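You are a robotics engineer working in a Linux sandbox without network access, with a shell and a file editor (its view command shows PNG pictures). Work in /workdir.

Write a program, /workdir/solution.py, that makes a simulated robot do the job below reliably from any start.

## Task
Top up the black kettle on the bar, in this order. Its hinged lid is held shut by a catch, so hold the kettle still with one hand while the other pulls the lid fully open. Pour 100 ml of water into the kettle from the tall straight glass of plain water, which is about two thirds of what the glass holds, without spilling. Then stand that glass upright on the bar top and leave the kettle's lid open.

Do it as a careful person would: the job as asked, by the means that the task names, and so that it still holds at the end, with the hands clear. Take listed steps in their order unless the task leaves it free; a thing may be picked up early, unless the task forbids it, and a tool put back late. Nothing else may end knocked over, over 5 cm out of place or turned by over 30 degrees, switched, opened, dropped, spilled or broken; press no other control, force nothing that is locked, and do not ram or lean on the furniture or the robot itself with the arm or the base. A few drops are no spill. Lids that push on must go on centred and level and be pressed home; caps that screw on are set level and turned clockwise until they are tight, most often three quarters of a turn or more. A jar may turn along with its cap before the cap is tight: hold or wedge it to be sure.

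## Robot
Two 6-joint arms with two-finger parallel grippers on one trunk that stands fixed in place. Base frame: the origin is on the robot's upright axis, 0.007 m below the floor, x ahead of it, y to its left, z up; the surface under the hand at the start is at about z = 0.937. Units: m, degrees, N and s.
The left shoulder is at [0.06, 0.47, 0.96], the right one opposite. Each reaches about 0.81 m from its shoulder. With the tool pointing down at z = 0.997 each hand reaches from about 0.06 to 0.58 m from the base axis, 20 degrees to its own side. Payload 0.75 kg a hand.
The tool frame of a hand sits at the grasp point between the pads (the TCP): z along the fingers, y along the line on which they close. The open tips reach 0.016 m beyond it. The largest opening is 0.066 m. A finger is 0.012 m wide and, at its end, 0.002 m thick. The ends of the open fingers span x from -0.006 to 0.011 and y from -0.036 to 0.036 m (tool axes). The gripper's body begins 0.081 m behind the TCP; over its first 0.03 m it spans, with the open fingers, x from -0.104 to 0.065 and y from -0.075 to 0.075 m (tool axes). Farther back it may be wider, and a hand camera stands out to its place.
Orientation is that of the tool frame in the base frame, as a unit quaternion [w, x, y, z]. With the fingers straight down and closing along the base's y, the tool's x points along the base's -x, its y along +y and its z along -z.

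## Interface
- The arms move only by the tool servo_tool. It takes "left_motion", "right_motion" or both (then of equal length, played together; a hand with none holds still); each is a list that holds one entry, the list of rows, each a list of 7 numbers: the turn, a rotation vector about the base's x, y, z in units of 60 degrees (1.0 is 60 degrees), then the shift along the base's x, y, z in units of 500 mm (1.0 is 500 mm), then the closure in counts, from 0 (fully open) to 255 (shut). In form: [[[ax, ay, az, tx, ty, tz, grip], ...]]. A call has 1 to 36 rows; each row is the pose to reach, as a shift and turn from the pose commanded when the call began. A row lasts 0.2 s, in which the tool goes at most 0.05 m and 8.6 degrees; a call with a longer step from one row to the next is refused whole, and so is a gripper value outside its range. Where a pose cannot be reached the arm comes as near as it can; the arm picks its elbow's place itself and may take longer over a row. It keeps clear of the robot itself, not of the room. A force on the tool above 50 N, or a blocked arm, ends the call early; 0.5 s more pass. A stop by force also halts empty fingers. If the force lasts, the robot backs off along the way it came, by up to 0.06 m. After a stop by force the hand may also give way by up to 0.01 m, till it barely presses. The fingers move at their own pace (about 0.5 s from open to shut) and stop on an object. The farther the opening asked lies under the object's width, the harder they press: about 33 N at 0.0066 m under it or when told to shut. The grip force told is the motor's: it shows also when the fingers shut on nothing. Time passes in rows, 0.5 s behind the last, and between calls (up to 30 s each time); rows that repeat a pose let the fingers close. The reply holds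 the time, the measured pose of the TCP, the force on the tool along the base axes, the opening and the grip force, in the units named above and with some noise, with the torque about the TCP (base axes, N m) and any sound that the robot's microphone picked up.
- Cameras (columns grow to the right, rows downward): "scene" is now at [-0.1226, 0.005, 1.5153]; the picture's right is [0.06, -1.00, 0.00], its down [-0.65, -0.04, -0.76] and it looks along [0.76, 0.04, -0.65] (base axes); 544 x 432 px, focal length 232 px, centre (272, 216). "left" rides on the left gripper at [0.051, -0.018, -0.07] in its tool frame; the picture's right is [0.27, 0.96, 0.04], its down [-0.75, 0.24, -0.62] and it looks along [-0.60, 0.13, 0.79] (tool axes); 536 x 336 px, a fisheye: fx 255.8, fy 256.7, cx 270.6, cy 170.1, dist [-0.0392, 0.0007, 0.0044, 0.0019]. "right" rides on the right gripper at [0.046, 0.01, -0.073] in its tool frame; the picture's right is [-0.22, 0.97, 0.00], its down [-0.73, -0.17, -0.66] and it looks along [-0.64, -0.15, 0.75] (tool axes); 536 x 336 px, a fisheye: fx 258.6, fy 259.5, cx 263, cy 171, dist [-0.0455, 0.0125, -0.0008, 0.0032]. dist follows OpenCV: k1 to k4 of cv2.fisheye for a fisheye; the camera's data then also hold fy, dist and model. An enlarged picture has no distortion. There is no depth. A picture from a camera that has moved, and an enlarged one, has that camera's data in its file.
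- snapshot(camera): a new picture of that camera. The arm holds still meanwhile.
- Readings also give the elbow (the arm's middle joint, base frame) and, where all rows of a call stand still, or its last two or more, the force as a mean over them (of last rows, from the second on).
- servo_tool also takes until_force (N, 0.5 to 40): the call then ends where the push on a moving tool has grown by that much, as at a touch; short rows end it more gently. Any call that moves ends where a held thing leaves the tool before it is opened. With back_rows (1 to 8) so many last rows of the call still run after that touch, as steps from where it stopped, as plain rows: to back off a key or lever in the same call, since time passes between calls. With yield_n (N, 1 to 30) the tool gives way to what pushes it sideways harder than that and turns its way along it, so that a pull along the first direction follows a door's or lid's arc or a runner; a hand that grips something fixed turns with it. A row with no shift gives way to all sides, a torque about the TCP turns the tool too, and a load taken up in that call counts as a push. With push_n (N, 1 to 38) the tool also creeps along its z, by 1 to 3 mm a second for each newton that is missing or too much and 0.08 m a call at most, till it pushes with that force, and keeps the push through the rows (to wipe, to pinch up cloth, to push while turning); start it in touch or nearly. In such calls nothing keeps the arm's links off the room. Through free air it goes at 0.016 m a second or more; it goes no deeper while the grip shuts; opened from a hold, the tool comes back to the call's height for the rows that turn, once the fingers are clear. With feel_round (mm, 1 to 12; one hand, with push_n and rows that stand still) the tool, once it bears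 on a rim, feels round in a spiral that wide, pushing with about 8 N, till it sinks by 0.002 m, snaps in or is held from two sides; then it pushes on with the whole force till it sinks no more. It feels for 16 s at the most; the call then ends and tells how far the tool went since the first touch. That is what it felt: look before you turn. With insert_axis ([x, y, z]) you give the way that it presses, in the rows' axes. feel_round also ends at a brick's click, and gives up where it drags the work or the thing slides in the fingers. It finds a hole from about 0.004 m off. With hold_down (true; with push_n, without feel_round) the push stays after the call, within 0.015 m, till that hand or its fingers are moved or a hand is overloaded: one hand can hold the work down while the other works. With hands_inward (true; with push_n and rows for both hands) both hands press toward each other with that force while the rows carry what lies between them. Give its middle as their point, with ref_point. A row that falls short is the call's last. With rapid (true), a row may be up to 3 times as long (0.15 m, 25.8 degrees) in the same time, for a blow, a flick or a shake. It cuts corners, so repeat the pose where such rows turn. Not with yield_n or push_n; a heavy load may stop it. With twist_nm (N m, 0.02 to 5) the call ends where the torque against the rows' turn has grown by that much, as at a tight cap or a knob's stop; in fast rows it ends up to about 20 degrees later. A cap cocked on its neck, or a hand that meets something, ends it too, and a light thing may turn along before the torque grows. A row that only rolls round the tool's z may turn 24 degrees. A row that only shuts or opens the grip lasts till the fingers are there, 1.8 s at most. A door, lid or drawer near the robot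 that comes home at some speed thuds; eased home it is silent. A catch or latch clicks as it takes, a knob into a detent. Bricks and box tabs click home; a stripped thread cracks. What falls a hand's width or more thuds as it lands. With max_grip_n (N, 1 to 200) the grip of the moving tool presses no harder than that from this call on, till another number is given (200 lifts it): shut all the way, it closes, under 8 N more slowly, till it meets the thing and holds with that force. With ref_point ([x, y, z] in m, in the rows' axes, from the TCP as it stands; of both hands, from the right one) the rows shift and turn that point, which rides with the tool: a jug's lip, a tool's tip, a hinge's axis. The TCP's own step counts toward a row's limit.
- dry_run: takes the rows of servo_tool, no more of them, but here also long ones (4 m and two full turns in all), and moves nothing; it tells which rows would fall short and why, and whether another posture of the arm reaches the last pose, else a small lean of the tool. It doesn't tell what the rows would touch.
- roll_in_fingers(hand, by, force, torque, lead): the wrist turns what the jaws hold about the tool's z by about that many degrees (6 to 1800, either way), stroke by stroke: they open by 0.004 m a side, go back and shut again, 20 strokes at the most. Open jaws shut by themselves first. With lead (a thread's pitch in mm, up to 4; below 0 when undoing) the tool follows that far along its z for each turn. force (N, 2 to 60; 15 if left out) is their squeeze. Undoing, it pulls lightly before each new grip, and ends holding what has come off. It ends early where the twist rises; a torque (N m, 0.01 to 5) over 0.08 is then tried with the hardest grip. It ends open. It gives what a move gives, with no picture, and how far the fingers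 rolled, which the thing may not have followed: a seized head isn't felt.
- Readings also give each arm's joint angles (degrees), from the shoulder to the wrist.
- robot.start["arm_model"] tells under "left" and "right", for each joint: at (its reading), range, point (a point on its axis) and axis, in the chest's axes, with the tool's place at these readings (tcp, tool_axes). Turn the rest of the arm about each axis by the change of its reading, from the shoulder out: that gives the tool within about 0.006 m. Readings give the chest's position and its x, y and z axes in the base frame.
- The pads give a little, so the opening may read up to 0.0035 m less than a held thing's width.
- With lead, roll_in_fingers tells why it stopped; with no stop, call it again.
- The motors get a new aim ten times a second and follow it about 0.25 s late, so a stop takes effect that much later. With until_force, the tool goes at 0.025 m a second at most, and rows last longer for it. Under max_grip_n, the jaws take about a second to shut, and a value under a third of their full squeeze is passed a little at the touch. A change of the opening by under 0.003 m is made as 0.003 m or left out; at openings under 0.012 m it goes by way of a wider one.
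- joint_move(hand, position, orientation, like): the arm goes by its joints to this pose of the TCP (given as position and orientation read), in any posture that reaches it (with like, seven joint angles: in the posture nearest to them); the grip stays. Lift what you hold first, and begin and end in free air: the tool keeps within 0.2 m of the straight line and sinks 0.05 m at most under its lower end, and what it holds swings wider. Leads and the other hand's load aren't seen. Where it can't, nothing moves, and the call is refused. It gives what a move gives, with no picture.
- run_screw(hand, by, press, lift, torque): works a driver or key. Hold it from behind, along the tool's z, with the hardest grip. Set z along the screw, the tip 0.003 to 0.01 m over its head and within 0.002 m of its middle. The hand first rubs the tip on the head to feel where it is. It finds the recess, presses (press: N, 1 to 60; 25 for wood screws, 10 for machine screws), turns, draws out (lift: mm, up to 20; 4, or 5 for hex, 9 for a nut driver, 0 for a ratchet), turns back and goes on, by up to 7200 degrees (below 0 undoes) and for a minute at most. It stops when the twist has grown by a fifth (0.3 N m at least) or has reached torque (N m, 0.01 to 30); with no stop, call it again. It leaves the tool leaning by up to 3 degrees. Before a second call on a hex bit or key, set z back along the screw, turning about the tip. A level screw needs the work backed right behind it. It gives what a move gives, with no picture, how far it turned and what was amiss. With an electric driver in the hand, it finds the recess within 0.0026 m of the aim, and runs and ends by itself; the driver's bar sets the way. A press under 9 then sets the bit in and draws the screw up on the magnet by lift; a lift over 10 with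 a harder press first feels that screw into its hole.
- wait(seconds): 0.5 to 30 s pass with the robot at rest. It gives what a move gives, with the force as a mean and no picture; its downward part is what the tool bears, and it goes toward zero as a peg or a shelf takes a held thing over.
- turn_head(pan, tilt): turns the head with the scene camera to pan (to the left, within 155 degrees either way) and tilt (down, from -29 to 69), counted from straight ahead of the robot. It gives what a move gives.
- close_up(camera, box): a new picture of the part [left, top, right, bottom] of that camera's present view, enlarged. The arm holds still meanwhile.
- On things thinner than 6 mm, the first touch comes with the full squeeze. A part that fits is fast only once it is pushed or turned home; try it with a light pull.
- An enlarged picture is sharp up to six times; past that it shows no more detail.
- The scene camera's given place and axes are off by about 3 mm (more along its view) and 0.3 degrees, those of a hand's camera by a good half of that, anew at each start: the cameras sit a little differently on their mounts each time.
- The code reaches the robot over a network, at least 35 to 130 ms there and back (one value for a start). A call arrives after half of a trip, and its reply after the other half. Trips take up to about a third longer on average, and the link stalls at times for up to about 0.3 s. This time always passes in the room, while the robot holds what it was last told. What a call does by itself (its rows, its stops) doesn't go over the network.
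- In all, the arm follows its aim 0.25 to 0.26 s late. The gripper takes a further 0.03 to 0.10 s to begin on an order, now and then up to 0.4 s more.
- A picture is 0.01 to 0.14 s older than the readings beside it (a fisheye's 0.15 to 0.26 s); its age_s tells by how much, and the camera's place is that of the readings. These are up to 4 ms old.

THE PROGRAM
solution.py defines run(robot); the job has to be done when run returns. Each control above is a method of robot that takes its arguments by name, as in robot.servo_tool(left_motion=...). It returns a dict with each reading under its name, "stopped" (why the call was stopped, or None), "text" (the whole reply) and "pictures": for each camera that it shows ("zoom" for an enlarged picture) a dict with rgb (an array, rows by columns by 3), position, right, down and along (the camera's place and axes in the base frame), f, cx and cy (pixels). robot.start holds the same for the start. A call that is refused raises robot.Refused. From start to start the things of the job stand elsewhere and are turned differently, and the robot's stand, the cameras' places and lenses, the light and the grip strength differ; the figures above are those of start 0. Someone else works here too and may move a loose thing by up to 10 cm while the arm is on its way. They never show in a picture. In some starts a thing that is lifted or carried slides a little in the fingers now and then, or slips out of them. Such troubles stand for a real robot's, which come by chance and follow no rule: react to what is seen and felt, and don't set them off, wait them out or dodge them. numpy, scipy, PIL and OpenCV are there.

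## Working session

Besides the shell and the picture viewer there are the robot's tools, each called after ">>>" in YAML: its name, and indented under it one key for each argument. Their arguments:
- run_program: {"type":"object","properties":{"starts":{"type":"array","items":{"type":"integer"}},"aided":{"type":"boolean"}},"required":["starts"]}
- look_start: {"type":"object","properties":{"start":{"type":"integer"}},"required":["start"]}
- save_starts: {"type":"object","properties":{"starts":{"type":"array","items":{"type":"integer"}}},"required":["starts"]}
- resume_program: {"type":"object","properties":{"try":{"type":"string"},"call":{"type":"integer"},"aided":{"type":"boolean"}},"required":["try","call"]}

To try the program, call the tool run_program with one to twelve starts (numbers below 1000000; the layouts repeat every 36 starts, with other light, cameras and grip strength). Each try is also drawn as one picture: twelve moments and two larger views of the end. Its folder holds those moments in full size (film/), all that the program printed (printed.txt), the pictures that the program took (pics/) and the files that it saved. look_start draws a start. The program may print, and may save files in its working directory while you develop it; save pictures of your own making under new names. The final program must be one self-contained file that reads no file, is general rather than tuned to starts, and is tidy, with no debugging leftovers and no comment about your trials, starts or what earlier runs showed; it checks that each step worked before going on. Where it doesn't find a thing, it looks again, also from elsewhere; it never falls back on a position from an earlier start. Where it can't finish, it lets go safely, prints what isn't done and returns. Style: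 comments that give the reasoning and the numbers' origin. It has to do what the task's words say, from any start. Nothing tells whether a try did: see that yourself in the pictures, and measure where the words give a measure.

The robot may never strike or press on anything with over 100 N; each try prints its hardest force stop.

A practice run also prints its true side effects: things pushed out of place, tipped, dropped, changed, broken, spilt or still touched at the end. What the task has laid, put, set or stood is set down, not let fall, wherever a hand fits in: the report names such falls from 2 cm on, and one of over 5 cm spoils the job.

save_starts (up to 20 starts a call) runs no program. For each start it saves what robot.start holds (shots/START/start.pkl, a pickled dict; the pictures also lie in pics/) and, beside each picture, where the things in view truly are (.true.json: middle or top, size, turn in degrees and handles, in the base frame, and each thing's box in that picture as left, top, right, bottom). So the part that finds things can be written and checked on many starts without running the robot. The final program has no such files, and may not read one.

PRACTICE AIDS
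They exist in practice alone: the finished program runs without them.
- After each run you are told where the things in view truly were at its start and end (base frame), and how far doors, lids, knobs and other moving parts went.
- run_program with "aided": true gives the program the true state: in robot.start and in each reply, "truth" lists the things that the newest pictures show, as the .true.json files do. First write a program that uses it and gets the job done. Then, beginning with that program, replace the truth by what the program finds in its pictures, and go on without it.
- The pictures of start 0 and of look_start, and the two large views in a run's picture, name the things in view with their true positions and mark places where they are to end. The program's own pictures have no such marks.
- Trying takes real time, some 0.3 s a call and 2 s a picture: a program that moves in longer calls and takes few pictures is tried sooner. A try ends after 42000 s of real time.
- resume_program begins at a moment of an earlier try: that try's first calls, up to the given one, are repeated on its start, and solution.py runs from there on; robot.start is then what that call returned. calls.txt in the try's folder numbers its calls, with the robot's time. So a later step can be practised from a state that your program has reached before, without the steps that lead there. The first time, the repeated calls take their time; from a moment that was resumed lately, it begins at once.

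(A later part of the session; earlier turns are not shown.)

```bash
cd /workdir && wc src/*.py dev/job0.py dev/spy.py && cat src/10_geometry.py src/20_vision.py
```

```text
  175   952  6663 src/10_geometry.py
  201  1259  9882 src/20_vision.py
   96   538  4269 src/30_kettle.py
   56   322  2464 src/40_glass.py
  176  1033  8725 src/50_arm.py
  103   570  4608 src/60_room.py
   44   317  2483 src/65_find.py
  178  1223  9147 src/70_plans.py
   75   299  5456 dev/job0.py
   32   152  2162 dev/spy.py
 1136  6665 55859 total
from collections import namedtuple
from itertools import islice

import cv2
import numpy as np
from scipy import ndimage
from scipy.sparse.csgraph import dijkstra
from scipy.spatial.transform import Rotation

DEG = np.pi / 180
X, Y, Z = np.eye(3)


class Trouble(Exception):
    """A step did not work; the message says what was seen or felt."""


# ---------------------------------------------------------------- geometry
# A pose is a 4 x 4 matrix. All helpers take stacks of them as well.

def norm(v):
    return np.linalg.norm(v, axis=-1)


def unit(v):
    return v / np.maximum(norm(v), 1e-12)[..., None]


def wrap(angle):
    return (angle + np.pi) % (2 * np.pi) - np.pi


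def bearing(v):
    return np.arctan2(v[..., 1], v[..., 0])


def pose(axes=np.eye(3), at=np.zeros(3)):
    axes, at = np.asarray(axes), np.asarray(at)
    out = np.zeros(np.broadcast_shapes(axes.shape[:-2], at.shape[:-1]) + (4, 4))
    out[..., :3, :3], out[..., :3, 3], out[..., 3, 3] = axes, at, 1
    return out


def shift(x=0.0, y=0.0, z=0.0):
    return pose(at=np.stack(np.broadcast_arrays(x, y, z), -1))


def turn(axis, angle):
    angle = np.asarray(angle, float)[..., None, None]
    k = np.cross(np.eye(3), axis)
    return pose(np.eye(3) + np.sin(angle) * k + (1 - np.cos(angle)) * k @ k)


def twist(step):
    """The pose of six numbers: a shift and a rotation vector."""
    return pose(Rotation.from_rotvec(step[..., 3:]).as_matrix(), step[..., :3])


def rotvec(T):
    return Rotation.from_matrix(T[..., :3, :3]).as_rotvec()


def inverse(T):
    back = np.swapaxes(T[..., :3, :3], -1, -2)
    return pose(back, -(back @ T[..., :3, 3:])[..., 0])


def place(T):
    return T[..., :3, 3]


def carry(T, points):
    """Points of T's frame in the frame that T is given in."""
    points = np.asarray(points, float)
    if points.ndim == 1:
        return T[..., :3, :3] @ points + place(T)
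    return points @ np.swapaxes(T[..., :3, :3], -1, -2) + place(T)[..., None, :]


def glide(A, B, count=None):
    """Poses on the straight way from A (left out) to B, 1 cm or 3 degrees apart."""
    spin, way = rotvec(B @ inverse(A)), place(B) - place(A)
    count = count or 1 + int(max(norm(way) / 0.01, norm(spin) / (3 * DEG)))
    part = np.arange(1, count + 1)[:, None] / count
    return pose(Rotation.from_rotvec(part * spin).as_matrix() @ A[:3, :3], place(A) + part * way)


def grid(*ranges):
    return [g.ravel() for g in np.meshgrid(*ranges, indexing="ij")]


def to_segment(points, a, b):
    a, way = np.asarray(a), np.subtract(b, a)
    part = np.clip((points - a) @ way / (way @ way), 0, 1)
    return norm(points - a - part[..., None] * way)


def to_corner(a, b):
    """Signed distance to a solid from the signed distances to two faces at right angles."""
    return np.hypot(np.maximum(a, 0), np.maximum(b, 0)) + np.minimum(np.maximum(a, b), 0)


# ---------------------------------------------------------------- the arms' build
# Lengths and ranges as robot.start["arm_model"] gives them. The wrist's axes meet in a
# point, so the joint angles of a pose follow in closed form. The left arm counts its
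# first, fourth and sixth joint the other way round.
SHOULDER = {"left": np.array([0.06, 0.47, 0.96]), "right": np.array([0.06, -0.47, 0.96])}
SENSE = {"left": np.array([-1, 1, 1, -1, 1, -1]), "right": np.ones(6)}
UPPER_ARM, FOREARM, HAND, CRANK = 0.3059, 0.3000, 0.1998, 11.28 * DEG
LOWEST = np.array([-175, -104, 2, -175, -105, -175]) * DEG
HIGHEST = np.array([175, 70, 178, 175, 126, 175]) * DEG


def arm_frames(side, q):
    """Poses of the elbow and the tool at joint angles q."""
    q = np.moveaxis(np.asarray(q), -1, 0)
    elbow = shift(*SHOULDER[side]) @ turn(Z, q[0]) @ turn(Y, q[1] + CRANK) @ shift(z=UPPER_ARM)
    wrist = elbow @ turn(Y, q[2] - CRANK) @ shift(z=FOREARM)
    return elbow, wrist @ turn(Z, q[3]) @ turn(Y, q[4]) @ turn(Z, q[5]) @ shift(z=HAND)


def tool_pose(side, q):
    return arm_frames(side, q)[1]


def joint_angles(side, T, bend):
    """Joint angles of tool pose T, elbow up, the wrist bent to side +1 or -1; NaN out of reach."""
    wrist = carry(T, [0, 0, -HAND]) - SHOULDER[side]
    cos = (norm(wrist) ** 2 - UPPER_ARM ** 2 - FOREARM ** 2) / (2 * UPPER_ARM * FOREARM)
    fold = np.arccos(np.where(np.abs(cos) < 1, cos, np.nan))
    lean = (np.arctan2(norm(wrist[..., :2]), wrist[..., 2])
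            - np.arctan2(FOREARM * np.sin(fold), UPPER_ARM + FOREARM * cos))
    M = inverse(turn(Z, bearing(wrist)) @ turn(Y, lean + fold)) @ T
    return np.stack([bearing(wrist), lean - CRANK, fold + CRANK,
                     np.arctan2(bend * M[..., 1, 2], bend * M[..., 0, 2]),
                     bend * np.arccos(np.clip(M[..., 2, 2], -1, 1)),
                     np.arctan2(bend * M[..., 2, 1], -bend * M[..., 2, 0])], -1)


def leeway(q):
    """The angle left to the nearest joint end, straight elbow or straight wrist.

    A straight wrist is as bad as an end: there a small turn of the tool swings two joints
    far round. Near a straight elbow a degree buys little reach, hence its offset.
    """
    ends = np.minimum(q - LOWEST, HIGHEST - q).min(-1)
    straight = np.minimum(q[..., 2] - CRANK - 15 * DEG, np.abs(q[..., 4]) - 8 * DEG)
    return np.nan_to_num(np.minimum(ends, straight), nan=-1.0)


def hand_balls(gap):
    """Balls (x, y, z, radius) that cover the hand, in the tool frame, measured off pictures."""
    finger = [(0.002, 0.002, 0.012, 0.005), (0.002, 0.005, -0.002, 0.007),
              (-0.006, 0.010, -0.018, 0.008), (0.009, 0.010, -0.018, 0.008),
              (-0.011, 0.015, -0.036, 0.011), (0.013, 0.015, -0.036, 0.011),
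              (-0.015, 0.017, -0.054, 0.012), (0.019, 0.017, -0.054, 0.012),
              (0.0, 0.018, -0.074, 0.018)]
    fingers = [(x, s * (gap / 2 + y), z, r) for x, y, z, r in finger for s in (1, -1)]
    rail = [(x, y, -0.091, 0.015) for x in (-0.01, 0.01) for y in np.linspace(-0.063, 0.063, 6)]
    camera = [(0.055, 0.012, -0.079, 0.016), (0.055, -0.012, -0.079, 0.016)]
    bracket = [(-0.055, 0, -0.125, 0.024), (-0.088, 0, -0.115, 0.031)]
    wrist = [(-0.01, 0, -0.12, 0.034), (0, 0, -0.16, 0.03), (0, 0, -0.2, 0.036)]
    return np.array(fingers + rail + camera + bracket + wrist)


def arm_balls(side, q, gap):
    """Centres and radii of the balls that cover hand and forearm; the fingertips come first."""
    elbow, tool = arm_frames(side, q)
    hand = hand_balls(gap)
    centres = carry(tool, hand[:, :3])
    part = np.linspace(0, 0.84, 6)[:, None]
    forearm = place(elbow)[..., None, :] * (1 - part) + centres[..., -1:, :] * part
    return np.concatenate([centres, forearm], -2), np.r_[hand[:, 3], np.full(6, 0.04)]


# ---------------------------------------------------------------- fitting outlines to pictures
# A black kettle on black stone and a clear glass give no colours to go by, but their shapes
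# are known. An outline is an array of rows (point, outward normal, kind), and a thing is
# found by moving its outline till it lies on the picture's edges.
STEP, PALE, GLINT, LINE = range(4)  # any edge, paler inside, a bright line, any thin line
Fit = namedtuple("Fit", "pose mark support")


def outline_rows(points, normals, kind):
    points, normals = np.broadcast_arrays(points, normals)
    return np.c_[points, normals, np.full(len(points), kind)]


def rounded(corners, count):
    """Evenly spaced points on a polygon whose corners are cut three times (Chaikin)."""
    p = np.array(corners, float)
    for _ in range(3):
        cuts = np.stack([0.75 * p[:-1] + 0.25 * p[1:], 0.25 * p[:-1] + 0.75 * p[1:]], 1)
        p = np.r_[p[:1], cuts.reshape(-1, p.shape[1]), p[-1:]]
    run = np.r_[0, np.cumsum(norm(np.diff(p, axis=0)))]
    at = np.linspace(0, run[-1], count)
    return np.stack([np.interp(at, run, column) for column in p.T], -1)


def circle(count):
    angle = np.linspace(-np.pi, np.pi, count + 1)
    return np.stack([np.cos(angle), np.sin(angle), 0 * angle], -1)


def lathe(profile, count):
    """A grid of points on the surface made by turning rows (radius, height) round z."""
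    return profile[:, None, :1] * circle(count) + profile[:, None, 1:] * Z


def with_normals(points):
    normals = np.cross(np.gradient(points, axis=1, edge_order=2), np.gradient(points, axis=0))
    return np.concatenate([points, unit(normals)], -1)


def silhouette(surface, eye):
    """Where a surface grid turns away from the eye, as an outline."""
    facing = np.sum(surface[..., 3:] * (eye - surface[..., :3]), -1)
    found = []
    for s, f in ((surface, facing), (np.swapaxes(surface, 0, 1), facing.T)):
        cross = f[:-1] * f[1:] < 0
        part = (f[:-1][cross] / (f[:-1][cross] - f[1:][cross]))[:, None]
        found.append(s[:-1][cross] * (1 - part) + s[1:][cross] * part)
    found = np.concatenate(found)
    return outline_rows(found[:, :3], unit(found[:, 3:]), STEP)


def in_sight(points, eye, distance, depth):
    """Whether each point's ray to the eye stays less than depth deep in a solid."""
    steps = np.r_[0.004:0.03:0.004, 0.03:0.4:0.012][:, None, None]
    steps = np.minimum(steps, norm(eye - points)[:, None])
    return distance(points + steps * unit(eye - points)).min(0) > -depth


class View:
    """One picture with its camera. `unhidden` tells which points nothing else covers."""

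    def __init__(self, picture, unhidden=None):
        self.picture, self.unhidden = picture, unhidden
        axes = np.stack([picture[k] for k in ("right", "down", "along")], 1)
        self.camera = pose(axes, picture["position"])
        self.eye = place(self.camera)
        self.size = np.array(picture["rgb"].shape[1::-1])
        # On a log scale an edge is as strong in dim light as in bright; 25 tames the grain.
        self.tone = np.log(picture["rgb"].astype(np.float32) + 25)
        self.blurs = {}

    def pixels(self, points):
        p, pic = (points - self.eye) @ self.camera[:3, :3], self.picture
        if pic.get("model") == "fisheye":
            off = np.arctan2(norm(p[..., :2]), p[..., 2])
            off = off * np.polyval([*pic["dist"][::-1], 1], np.minimum(off, 1.3) ** 2)
            flat = unit(p[..., :2]) * off[..., None]
        else:
            flat = p[..., :2] / np.maximum(p[..., 2:], 1e-3)
        return flat * [pic["f"], pic.get("fy", pic["f"])] + [pic["cx"] - 0.5, pic["cy"] - 0.5]

    def shows(self, points):
        at = self.pixels(points)
        inside = np.all((at > 3) & (at < self.size - 4), -1)
        if self.picture.get("model") == "fisheye":  # its corners are black
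            inside &= norm(at - self.size / 2) < 0.47 * self.size[0]
        return inside

    def project(self, outline, T):
        """The pixels of an outline at pose T, and its unit normals in the picture."""
        at = self.pixels(carry(T, outline[:, :3]))
        return at, unit(self.pixels(carry(T, outline[:, :3] + 1e-4 * outline[:, 3:6])) - at)

    def visible(self, shape, T, spacing):
        """The part of a shape's outline that this picture shows, a point every few pixels."""
        outline = shape(carry(inverse(T), self.eye))
        outline = outline[self.shows(carry(T, outline[:, :3]))]
        cell = np.floor(self.pixels(carry(T, outline[:, :3])) / spacing) @ [4, 4096] + outline[:, 6]
        outline = outline[np.sort(np.unique(cell, return_index=True)[1])]
        if self.unhidden and len(outline):
            outline = outline[self.unhidden(carry(T, outline[:, :3]), self.eye)]
        return outline

    def sample(self, at, blur):
        if blur not in self.blurs:
            self.blurs[blur] = cv2.GaussianBlur(self.tone, (0, 0), blur)
        flat = np.ascontiguousarray(at.reshape(-1, at.shape[-2], 2), np.float32)
        tones = cv2.remap(self.blurs[blur], flat, None, cv2.INTER_LINEAR, None, cv2.BORDER_REPLICATE)
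        return tones.reshape(at.shape[:-1] + (3,))

    def evidence(self, at, normal, kind, scale):
        """How well (0 to 1) the picture shows each point's kind of edge, at `scale` pixels."""
        tangent = normal[..., ::-1] * [1, -1]

        def strip(offset):  # a mean along the edge keeps it and evens out the stone's specks
            middle = at + offset * scale * normal
            return sum(self.sample(middle + k * scale * tangent, 0.7 * scale) for k in (-2, 0, 2)) / 3

        inner, middle, outer = strip(-1.4), strip(0), strip(1.4)
        step = norm(inner - outer) / np.sqrt(3)
        ridge = (middle - (inner + outer) / 2).mean(-1)
        # Where the tone also changes along the outline, the edge belongs to something else.
        clutter = norm(self.sample(at + 1.4 * scale * tangent, 0.7 * scale)
                       - self.sample(at - 1.4 * scale * tangent, 0.7 * scale)) / np.sqrt(3)
        strength = np.choose(kind.astype(int), [step, (inner - outer).mean(-1), 1.5 * ridge,
                                                np.maximum(2.5 * np.abs(ridge), step)])
        strength = np.maximum(strength, 0) ** 2
        return strength / (strength + 0.06 ** 2 + (1.5 * clutter) ** 2), np.sqrt(strength)

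    def match(self, outline, T, scale):
        """The mean evidence for an outline at each of the poses T."""
        at, normal = self.project(outline, T)
        inside = np.all((at > 0) & (at < self.size - 1), -1)
        return (self.evidence(at, normal, outline[:, 6], scale)[0] * inside).mean(-1)


def refine(view, shape, guess, freedom, state, scales):
    """Pull an outline onto the edges near it; returns the new state.

    The pose is guess @ twist(state @ freedom): each row of `freedom` is a motion of one
    standard deviation, so what the picture cannot tell stays near the guess. Each point
    weighs all edges along its normal, with a window that narrows from pass to pass.
    """
    def posed(s):
        return guess @ twist(s @ freedom)

    for scale in scales:
        outline = view.visible(shape, posed(state), 2 + 1.5 * scale)
        if len(outline) < 12:
            break
        at, normal = view.project(outline, posed(state))
        nudged = view.project(outline, posed(state + 0.01 * np.eye(len(state))))[0]
        slope = np.sum((nudged - at) * normal, -1).T / 0.01
        offsets = np.arange(-5, 5.1, 0.5)[:, None] * scale
        likely, strength = view.evidence(at + offsets[..., None] * normal, normal, outline[:, 6], scale)
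        crest = strength / np.maximum(ndimage.maximum_filter1d(strength, 7, axis=0), 1e-6)
        likely = likely * crest ** 6
        change = np.zeros(len(state))
        for window in np.array([2.5, 2, 1.5, 1.2, 1, 0.8, 0.8, 0.8]) * scale:
            weight = likely * np.exp(-0.5 * ((offsets - slope @ change) / window) ** 2)
            weight /= (weight.sum(0) + 0.25) * (2.5 * window) ** 2
            change = np.linalg.solve((slope.T * weight.sum(0)) @ slope + np.eye(len(state)),
                                     slope.T @ (weight * offsets).sum(0) - state)
        state = state + change
    return state


def judged(view, shape, T):
    """A pose with its mean evidence, and the sum beyond the 0.25 that bare stone gives."""
    outline = view.visible(shape, T, 3.5)
    mark = float(view.match(outline, T, 1.0)) if len(outline) >= 30 else 0.0
    return Fit(T, mark, (mark - 0.25) * len(outline))


def polish(view, shape, guess, freedom, state=0.0):
    state = refine(view, shape, guess, freedom, state + np.zeros(len(freedom)), (3, 2, 1.4, 1))
    return judged(view, shape, guess @ twist(state @ freedom))


def fit(view, shape, guess, freedom, tries=900):
    """The best Fit near the guess: random poses, bred from coarse to fine, then polished."""
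    rng, outline = np.random.default_rng(0), view.visible(shape, guess, 9)
    if len(outline) < 12:
        return Fit(guess, 0.0, 0.0)
    states = 1.25 * rng.normal(size=(tries, len(freedom)))
    for scale, spread in ((4, 0.4), (2.5, 0.2), (1.8, 0)):
        marks = view.match(outline, guess @ twist(states @ freedom), scale)
        best = states[np.argsort(-marks)[:tries // 20]]
        states = np.r_[best, rng.normal(np.repeat(best, 11, axis=0), spread)]
    return max((polish(view, shape, guess, freedom, state) for state in (0.0, *best[[0, 3, 9]])),
               key=lambda found: found.support)


def freedoms(shifts, turns, about=np.zeros(3)):
    """Rows for fit(): shifts (m) along and turns (degrees) round the shape's axes at a point."""
    spins = np.diag(np.broadcast_to(turns, 3)) * DEG
    rows = np.r_[np.c_[np.diag(np.broadcast_to(shifts, 3)), np.zeros((3, 3))],
                 np.c_[np.cross(about, spins), spins]]
    return rows[rows.any(1)]
```

```bash
cd /workdir && cat src/30_kettle.py src/40_glass.py src/50_arm.py
```

```text
# ---------------------------------------------------------------- the kettle
# Its frame: the origin under the middle of its foot, x toward the handle, z up. The sizes (m)
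# were fitted to enlarged pictures from all sides; the curves are given by their corners.
BODY = [(0.0743, 0), (0.0773, 0), (0.0773, 0.003), (0.0786, 0.0065), (0.0786, 0.0225),
        (0.0692, 0.11), (0.061, 0.18), (0.0586, 0.192)]
LID = [(0.0571, 0.1963), (0.0591, 0.1963), (0.0591, 0.2014), (0.0551, 0.2039),
       (0.03, 0.2055), (0.001, 0.2091)]
KNOB_SIDE = [(0.0055, 0.208), (0.0055, 0.2185), (0.0055, 0.2195), (0.0118, 0.2195),
             (0.0118, 0.2267), (0.001, 0.2267)]
HANDLE = [(0.061, 0, 0.1777), (0.0928, 0, 0.1806), (0.1048, 0, 0.1806), (0.1223, 0, 0.1629),
          (0.1223, 0, 0.1509), (0.127, 0, 0.0778), (0.127, 0, 0.0658), (0.1162, 0, 0.047),
          (0.078, 0, 0.0372)]
HANDLE_RADIUS = 0.0111
RIM_RADIUS, RIM_HEIGHT = 0.0589, 0.1964
LID_FRONT = -0.0425  # the lid is cut off straight here, which leaves the spout open
HINGE = np.array([0.061, 0, 0.199])
KNOB = np.array([-0.0126, 0, 0.223])
FULLY_OPEN = 82 * DEG


def lid_pose(angle):
    return shift(*HINGE) @ turn(Y, angle) @ shift(*-HINGE)


def to_body(p):
    wall = norm(p[..., :2]) - np.interp(p[..., 2], [0.015, 0.11, 0.19], [0.0786, 0.0692, 0.059])
    spout = to_segment(p, (-0.045, 0, 0.16), (-0.066, 0, 0.186)) - 0.011
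    return np.minimum(to_corner(wall, p[..., 2] - RIM_HEIGHT), spout)


def to_handle(p):
    bars = (HANDLE[0], HANDLE[2]), HANDLE[2:4], (HANDLE[3], HANDLE[6]), HANDLE[7:9]
    return np.min([to_segment(p, a, b) for a, b in bars], 0) - HANDLE_RADIUS


def to_lid(p):
    off = norm(p[..., :2])
    return to_corner(np.maximum(off - RIM_RADIUS, LID_FRONT - p[..., 0]),
                     np.maximum(RIM_HEIGHT - p[..., 2], p[..., 2] - 0.209 + 0.1 * off))


def to_knob(p):
    return to_corner(norm((p - KNOB)[..., :2]) - 0.011, np.abs(p[..., 2] - KNOB[2]) - 0.003)


def to_switch(p):
    """The on-off tab sticks out at the foot, 60 degrees round from the handle: a wide berth."""
    return to_segment(p, (0.04, -0.07, 0.022), (0.056, -0.098, 0.022)) - 0.025


def to_kettle(p, lid=0.0):
    on_lid = carry(lid_pose(-lid), p)
    return np.min([to_body(p), to_handle(p), to_lid(on_lid), to_knob(on_lid)], 0)


def kettle_parts():
    around = circle(160)
    spout = around * 0.0207 * np.exp(-(wrap(bearing(around) - np.pi) / 0.293) ** 2)[:, None]
    body = lathe(rounded(BODY, 110), 160)
    body += spout * np.maximum(0, (body[..., 2:] - 0.151) / 0.043) ** 2
    core, section = rounded(HANDLE, 110), circle(20)
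    across = np.cross(unit(np.gradient(core, axis=0)), Y)[:, None]
    handle = core[:, None] + HANDLE_RADIUS * (section[:, :1] * Y + section[:, 1:2] * across)
    lid, knob = lathe(rounded(LID, 44), 160), lathe(rounded(KNOB_SIDE, 30), 40) + KNOB[0] * X
    rim = around * RIM_RADIUS + spout + RIM_HEIGHT * Z
    return [with_normals(surface) for surface in (body, handle, lid, knob)], rim


KETTLE_SURFACES, KETTLE_RIM = kettle_parts()


def curve_outline(points, eye, kind):
    return outline_rows(points, unit(np.cross(np.gradient(points, axis=0), eye - points)), kind)


def moved(T, outline):
    return np.c_[carry(T, outline[:, :3]), outline[:, 3:6] @ T[:3, :3].T, outline[:, 6]]


def kettle_shape(lid=0.0, with_body=True):
    """The function that gives the kettle's outline from an eye, with the lid at this angle."""
    def shape(eye):
        lid_eye = carry(lid_pose(-lid), eye)
        dome, knob = (silhouette(surface, lid_eye) for surface in KETTLE_SURFACES[2:])
        front = np.linspace([LID_FRONT, -0.036, 0.2018], [LID_FRONT, 0.036, 0.2018], 40)
        rows = moved(lid_pose(lid), np.r_[dome[dome[:, 0] > LID_FRONT], knob,
                                          curve_outline(front, lid_eye, STEP)])
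        if with_body:
            rim = curve_outline(KETTLE_RIM, eye, GLINT)
            near = np.sum(rim[:, :2] * (eye[:2] - rim[:, :2]), 1) > 0
            body, handle = (silhouette(surface, eye) for surface in KETTLE_SURFACES[:2])
            rows = np.r_[rows, body, handle, rim[near | (rim[:, 0] < LID_FRONT) | (lid > 0.3)]]
        return rows[in_sight(rows[:, :3], eye, lambda p: to_kettle(p, lid), 0.0015)]
    return shape


# ---------------------------------------------------------------- the glass
# Its frame: the origin under the middle of its foot, z along its axis. Sizes (m) as fitted
# to enlarged pictures.
GLASS_HEIGHT, GLASS_FLOOR, GLASS_WALL = 0.15, 0.015, 0.0018
USUAL_LEVEL = 0.0715  # 150 ml, of which the task's 100 ml are two thirds


def glass_radius(z):
    return np.interp(z, [0, GLASS_HEIGHT], [0.0297, 0.0315])


def to_glass(p):
    return to_corner(norm(p[..., :2]) - glass_radius(p[..., 2]),
                     np.abs(p[..., 2] - GLASS_HEIGHT / 2) - GLASS_HEIGHT / 2)


def glass_arc(eye, z, kind, near=(-1, 1), inset=0.0, outward=1, up=Z):
    """The part of a ring round the glass, level to `up`, whose cosine to the eye is in `near`."""
    around = circle(150)
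    ring = around * (glass_radius(z) - inset)
    rows = curve_outline(ring + (z - ring @ up / up[2])[:, None] * Z, eye, kind)
    rows[:, 3:6] *= outward * np.sign(rows[:, 5:6])
    cosine = around @ unit(eye * [1, 1, 0])
    return rows[(cosine >= near[0]) & (cosine <= near[1])]


def glass_sides(eye, low, high, kind):
    z = np.arange(low, high, 0.0012)[:, None]
    grazing = np.arccos(np.minimum(1, glass_radius(z[:, 0]) / norm(eye[:2])))
    outs = (turn(Z, bearing(eye) + side * grazing)[:, :3, 0] for side in (1, -1))
    return np.concatenate([outline_rows(out * glass_radius(z) + z * Z, out, kind) for out in outs])


def glass_shape(level):
    """The function that gives the standing glass's outline from an eye.

    Against the dark stone the water is a pale body; from low down it is seen against the wall.
    """
    def shape(eye):
        water = PALE if eye[2] > 0.2 else STEP
        return np.r_[glass_arc(eye, GLASS_HEIGHT - 0.001, LINE, inset=GLASS_WALL / 2),
                     glass_arc(eye, level, water, (0.3, 1), GLASS_WALL / 3),
                     glass_arc(eye, level, water, (-1, -0.3), GLASS_WALL),
                     glass_arc(eye, GLASS_FLOOR, PALE, (0.2, 1), outward=-1),
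                     glass_arc(eye, 0, STEP, (0.3, 1)),
                     glass_sides(eye, GLASS_FLOOR, level - 0.002, water),
                     glass_sides(eye, level + 0.004, 0.146, LINE)]
    return shape


def held_glass_shape(eye):
    """The outline that the camera of the holding hand sees, from beside the glass's foot."""
    return np.r_[glass_arc(eye, GLASS_HEIGHT - 0.001, LINE, inset=GLASS_WALL / 2),
                 glass_sides(eye, 0.005, 0.146, LINE)]


# ---------------------------------------------------------------- one arm
WIDE = 0.066  # the hand's largest opening


def to_fingers(p, gap):
    """Roughly the distance to the two wedge-shaped fingers, in the tool frame."""
    x, y, z = p[..., 0] - 0.002, np.abs(p[..., 1]) - gap / 2, p[..., 2]
    return np.max([np.abs(x) - np.interp(z, [-0.08, -0.05, 0.016], [0.024, 0.03, 0.006]),
                   np.interp(z, [-0.08, 0.016], [0.009, 0]) - y,
                   y - np.interp(z, [-0.04, 0.016], [0.026, 0.002]), z - 0.016, -0.08 - z], 0)


class Arm:
    """Moves one arm along paths of true joint angles, and learns how its readings are off."""

    def __init__(self, robot, readings, side):
        self.robot, self.readings, self.side = robot, readings, side
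        self.mount = inverse(self.read_pose()) @ View(robot.start["pictures"][side]).camera
        # What has to be added to the readings: six joint angles and a shift. Seen against
        # the kettle, nearly all of the "2 to 6 degrees" sits in the waist and the wrist.
        self.offsets = np.zeros(9)
        self.doubt = np.diag(np.r_[np.array([0.9, 0.3, 0.3, 2.2, 2, 2.4]) * DEG, [0.003] * 3] ** 2)
        self.aim = self.read_angles() - np.array([0, 0.2, 0.3, 0, 0, 0]) * DEG  # sag at rest
        self.aim_known, self.closure, self.home = True, 0, self.q
        self.load = None  # the glass's pose in the tool frame while it is held
        self.way_out = []  # tool poses that lead from a grasp back to free air

    def reading(self, name):
        return self.readings[f"{self.side}_{name}"]

    def read_pose(self):
        axes = Rotation.from_quat(np.roll(self.reading("orientation"), -1)).as_matrix()
        return pose(axes, self.reading("position"))

    def read_angles(self):
        q = np.delete(self.reading("joint angles"), 2) * DEG * SENSE[self.side]
        finer = joint_angles(self.side, self.read_pose(), 1)  # the pose has more digits
        return np.r_[finer[:3], q[3:]] if q[2] > CRANK + 10 * DEG else q

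    @property
    def gap(self):
        return self.reading("finger_gap")

    @property
    def q(self):
        return self.read_angles() + self.offsets[:6]

    @property
    def tool(self):
        return shift(*self.offsets[6:]) @ tool_pose(self.side, self.q)

    def angles(self, T, bend=None):
        bend = np.copysign(1, self.q[4]) if bend is None else bend
        return joint_angles(self.side, shift(*-self.offsets[6:]) @ T, bend)

    def balls(self, q):
        centres, radii = arm_balls(self.side, q, self.gap)
        if self.load is not None:
            more = glass_balls(tool_pose(self.side, q) @ self.load)
            centres, radii = np.concatenate([centres, more[0]], -2), np.r_[radii, more[1]]
        return centres + self.offsets[6:], radii

    def trail(self, q, way, before):
        """How far each joint comes to rest from its aim after moving this way.

        Friction makes a dead band, widest in the shoulder, which stays 2 to 3.5 degrees
        short when it lifts, the more the farther the arm is stretched out (read off the
        joints in free air).
        """
        elbow, tool = arm_frames(self.side, q)
        reach = norm(((place(elbow) + carry(tool, -0.12 * Z)) / 2 - SHOULDER[self.side])[:2])
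        rising = np.array([-0.2, 0.25, -0.25, -0.2, -0.15, -0.1]) * DEG
        falling = np.array([0.15, 1.6 + 3.8 * reach, 0.95, 0.1, 0.25, 0.1]) * DEG
        return np.where(way > 0.03 * DEG, rising, np.where(way < -0.03 * DEG, falling, before))

    def follow(self, path, speed=1.0, rest=0, **options):
        """Go through these joint angles, at a share of the top speed, then rest some rows."""
        path = np.reshape(path, (-1, 6))
        if np.isnan(path).any():
            raise Trouble(f"the {self.side} hand cannot reach that far")
        q, aims = self.read_angles(), [self.aim]
        for target in path[path[:, 4] != 0] - self.offsets[:6]:
            aim = target - self.trail(target, target - q, q - aims[-1])
            if aim[4] * aims[-1][4] < 0:
                self.play(aims[1:])
                self.jump(aim)
                aims = [self.aim]
            A, B = tool_pose(self.side, [aims[-1], aim])
            rows = max(norm(place(B) - place(A)) / 0.04, norm(rotvec(B @ inverse(A))) / (7.5 * DEG),
                       np.abs(aim - aims[-1]).max() / (12 * DEG))
            aims += list(np.linspace(aims[-1], aim, 2 + int(rows / speed))[1:])
            q = target
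        self.play(aims[1:] + aims[-1:] * rest, **options)

    def play(self, aims, **options):
        for first in range(0, len(aims), 36):
            part = np.array(aims[first:first + 36])
            A, B = tool_pose(self.side, self.aim), tool_pose(self.side, part)
            rows = np.c_[rotvec(B @ inverse(A)) / (60 * DEG), (place(B) - place(A)) / 0.5,
                         np.full(len(B), self.closure)]
            motion = {f"{self.side}_motion": [rows.tolist()]}
            self.take_in(self.robot.servo_tool(**motion, **options), part[-1])

    def jump(self, aim):
        """A short move by the joints. Unlike rows it can pass through a straight wrist, and it
        is absolute, so the aim is known again after it. If it is refused, rows have to do."""
        T = tool_pose(self.side, aim)
        try:
            reply = self.robot.joint_move(
                hand=self.side, position=place(T).tolist(),
                orientation=np.roll(Rotation.from_matrix(T[:3, :3]).as_quat(), 1).tolist(),
                like=np.insert(aim * SENSE[self.side] / DEG, 2, 0).tolist())
        except self.robot.Refused:
            return
        self.aim_known = True
        self.take_in(reply, aim)

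    def take_in(self, reply, aim):
        self.readings.update(reply)
        self.aim = aim
        if reply["stopped"] or "out of reach" in reply["text"]:
            self.aim = self.read_angles() - np.array([0, 1.2, 0.3, 0, 0, 0]) * DEG  # mid-band
            self.aim_known = False
            raise Trouble(f"the {self.side} arm stopped: {reply['stopped'] or 'out of reach'}")

    def glide_to(self, T, speed=0.5, **options):
        self.follow(self.angles(glide(self.tool, T)), speed, **options)

    def settle(self, T, within=0.0015, rounds=4):
        """Nudge the joints that are still off till the tool is at T."""
        goal = self.angles(T)
        for _ in range(rounds):
            if norm(place(T) - place(self.tool)) < within:
                break
            short, slack = goal - self.q, self.read_angles() - self.aim
            short *= np.abs(short) > np.array([0.06, 0.12, 0.15, 0.4, 0.3, 0.4]) * DEG
            # A joint that already pulls harder than the dead band says keeps that pull.
            band = self.trail(goal, short, slack)
            self.play([self.aim + short + np.where((slack - band) * short > 0, slack - band, 0)])

    def grip(self, opening, force=200):
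        self.closure = round(255 * (1 - opening / WIDE))
        self.play([self.aim] * 2, max_grip_n=force)

    def view(self, unhidden):
        """A picture from the hand's camera, placed by the corrected readings."""
        self.readings.update(self.robot.wait(seconds=0.5))  # a fisheye's picture is 0.26 s old
        picture = dict(self.robot.snapshot(camera=self.side)["pictures"][self.side])
        tool, gap = self.tool, self.gap
        picture.update(zip(("right", "down", "along", "position"), (tool @ self.mount)[:3].T))

        def past_fingers(points, eye):
            steps = np.minimum(np.arange(0.02, 0.125, 0.004)[:, None], norm(points - eye))
            rays = carry(inverse(tool), eye + steps[..., None] * unit(points - eye))
            return (to_fingers(rays, gap).min(0) > 0.003) & unhidden(points, eye)
        return View(picture, past_fingers)

    def seeming(self, T):
        """How each offset would make a thing at pose T seem to shift and turn, in its frame."""
        nudges = 1e-4 * np.eye(9)
        tools = pose(at=self.offsets[6:] + nudges[:, 6:]) @ tool_pose(self.side, self.q + nudges[:, :6])
        seen = inverse(T) @ self.tool @ inverse(tools) @ T
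        return np.c_[place(seen), rotvec(seen)].T / 1e-4

    def freedom(self, T):
        """The rows for fit() that stand for the present doubt about the offsets."""
        return (self.seeming(T) @ np.linalg.cholesky(self.doubt)).T

    def calibrate(self, T, seen, spread):
        """A Kalman step: a thing known to be at pose T seemed to be at `seen`."""
        H, miss = self.seeming(T), inverse(T) @ seen
        gain = self.doubt @ H.T @ np.linalg.inv(H @ self.doubt @ H.T + np.diag(spread) ** 2)
        self.offsets += gain @ np.r_[place(miss), rotvec(miss)]
        self.doubt -= gain @ H @ self.doubt
```

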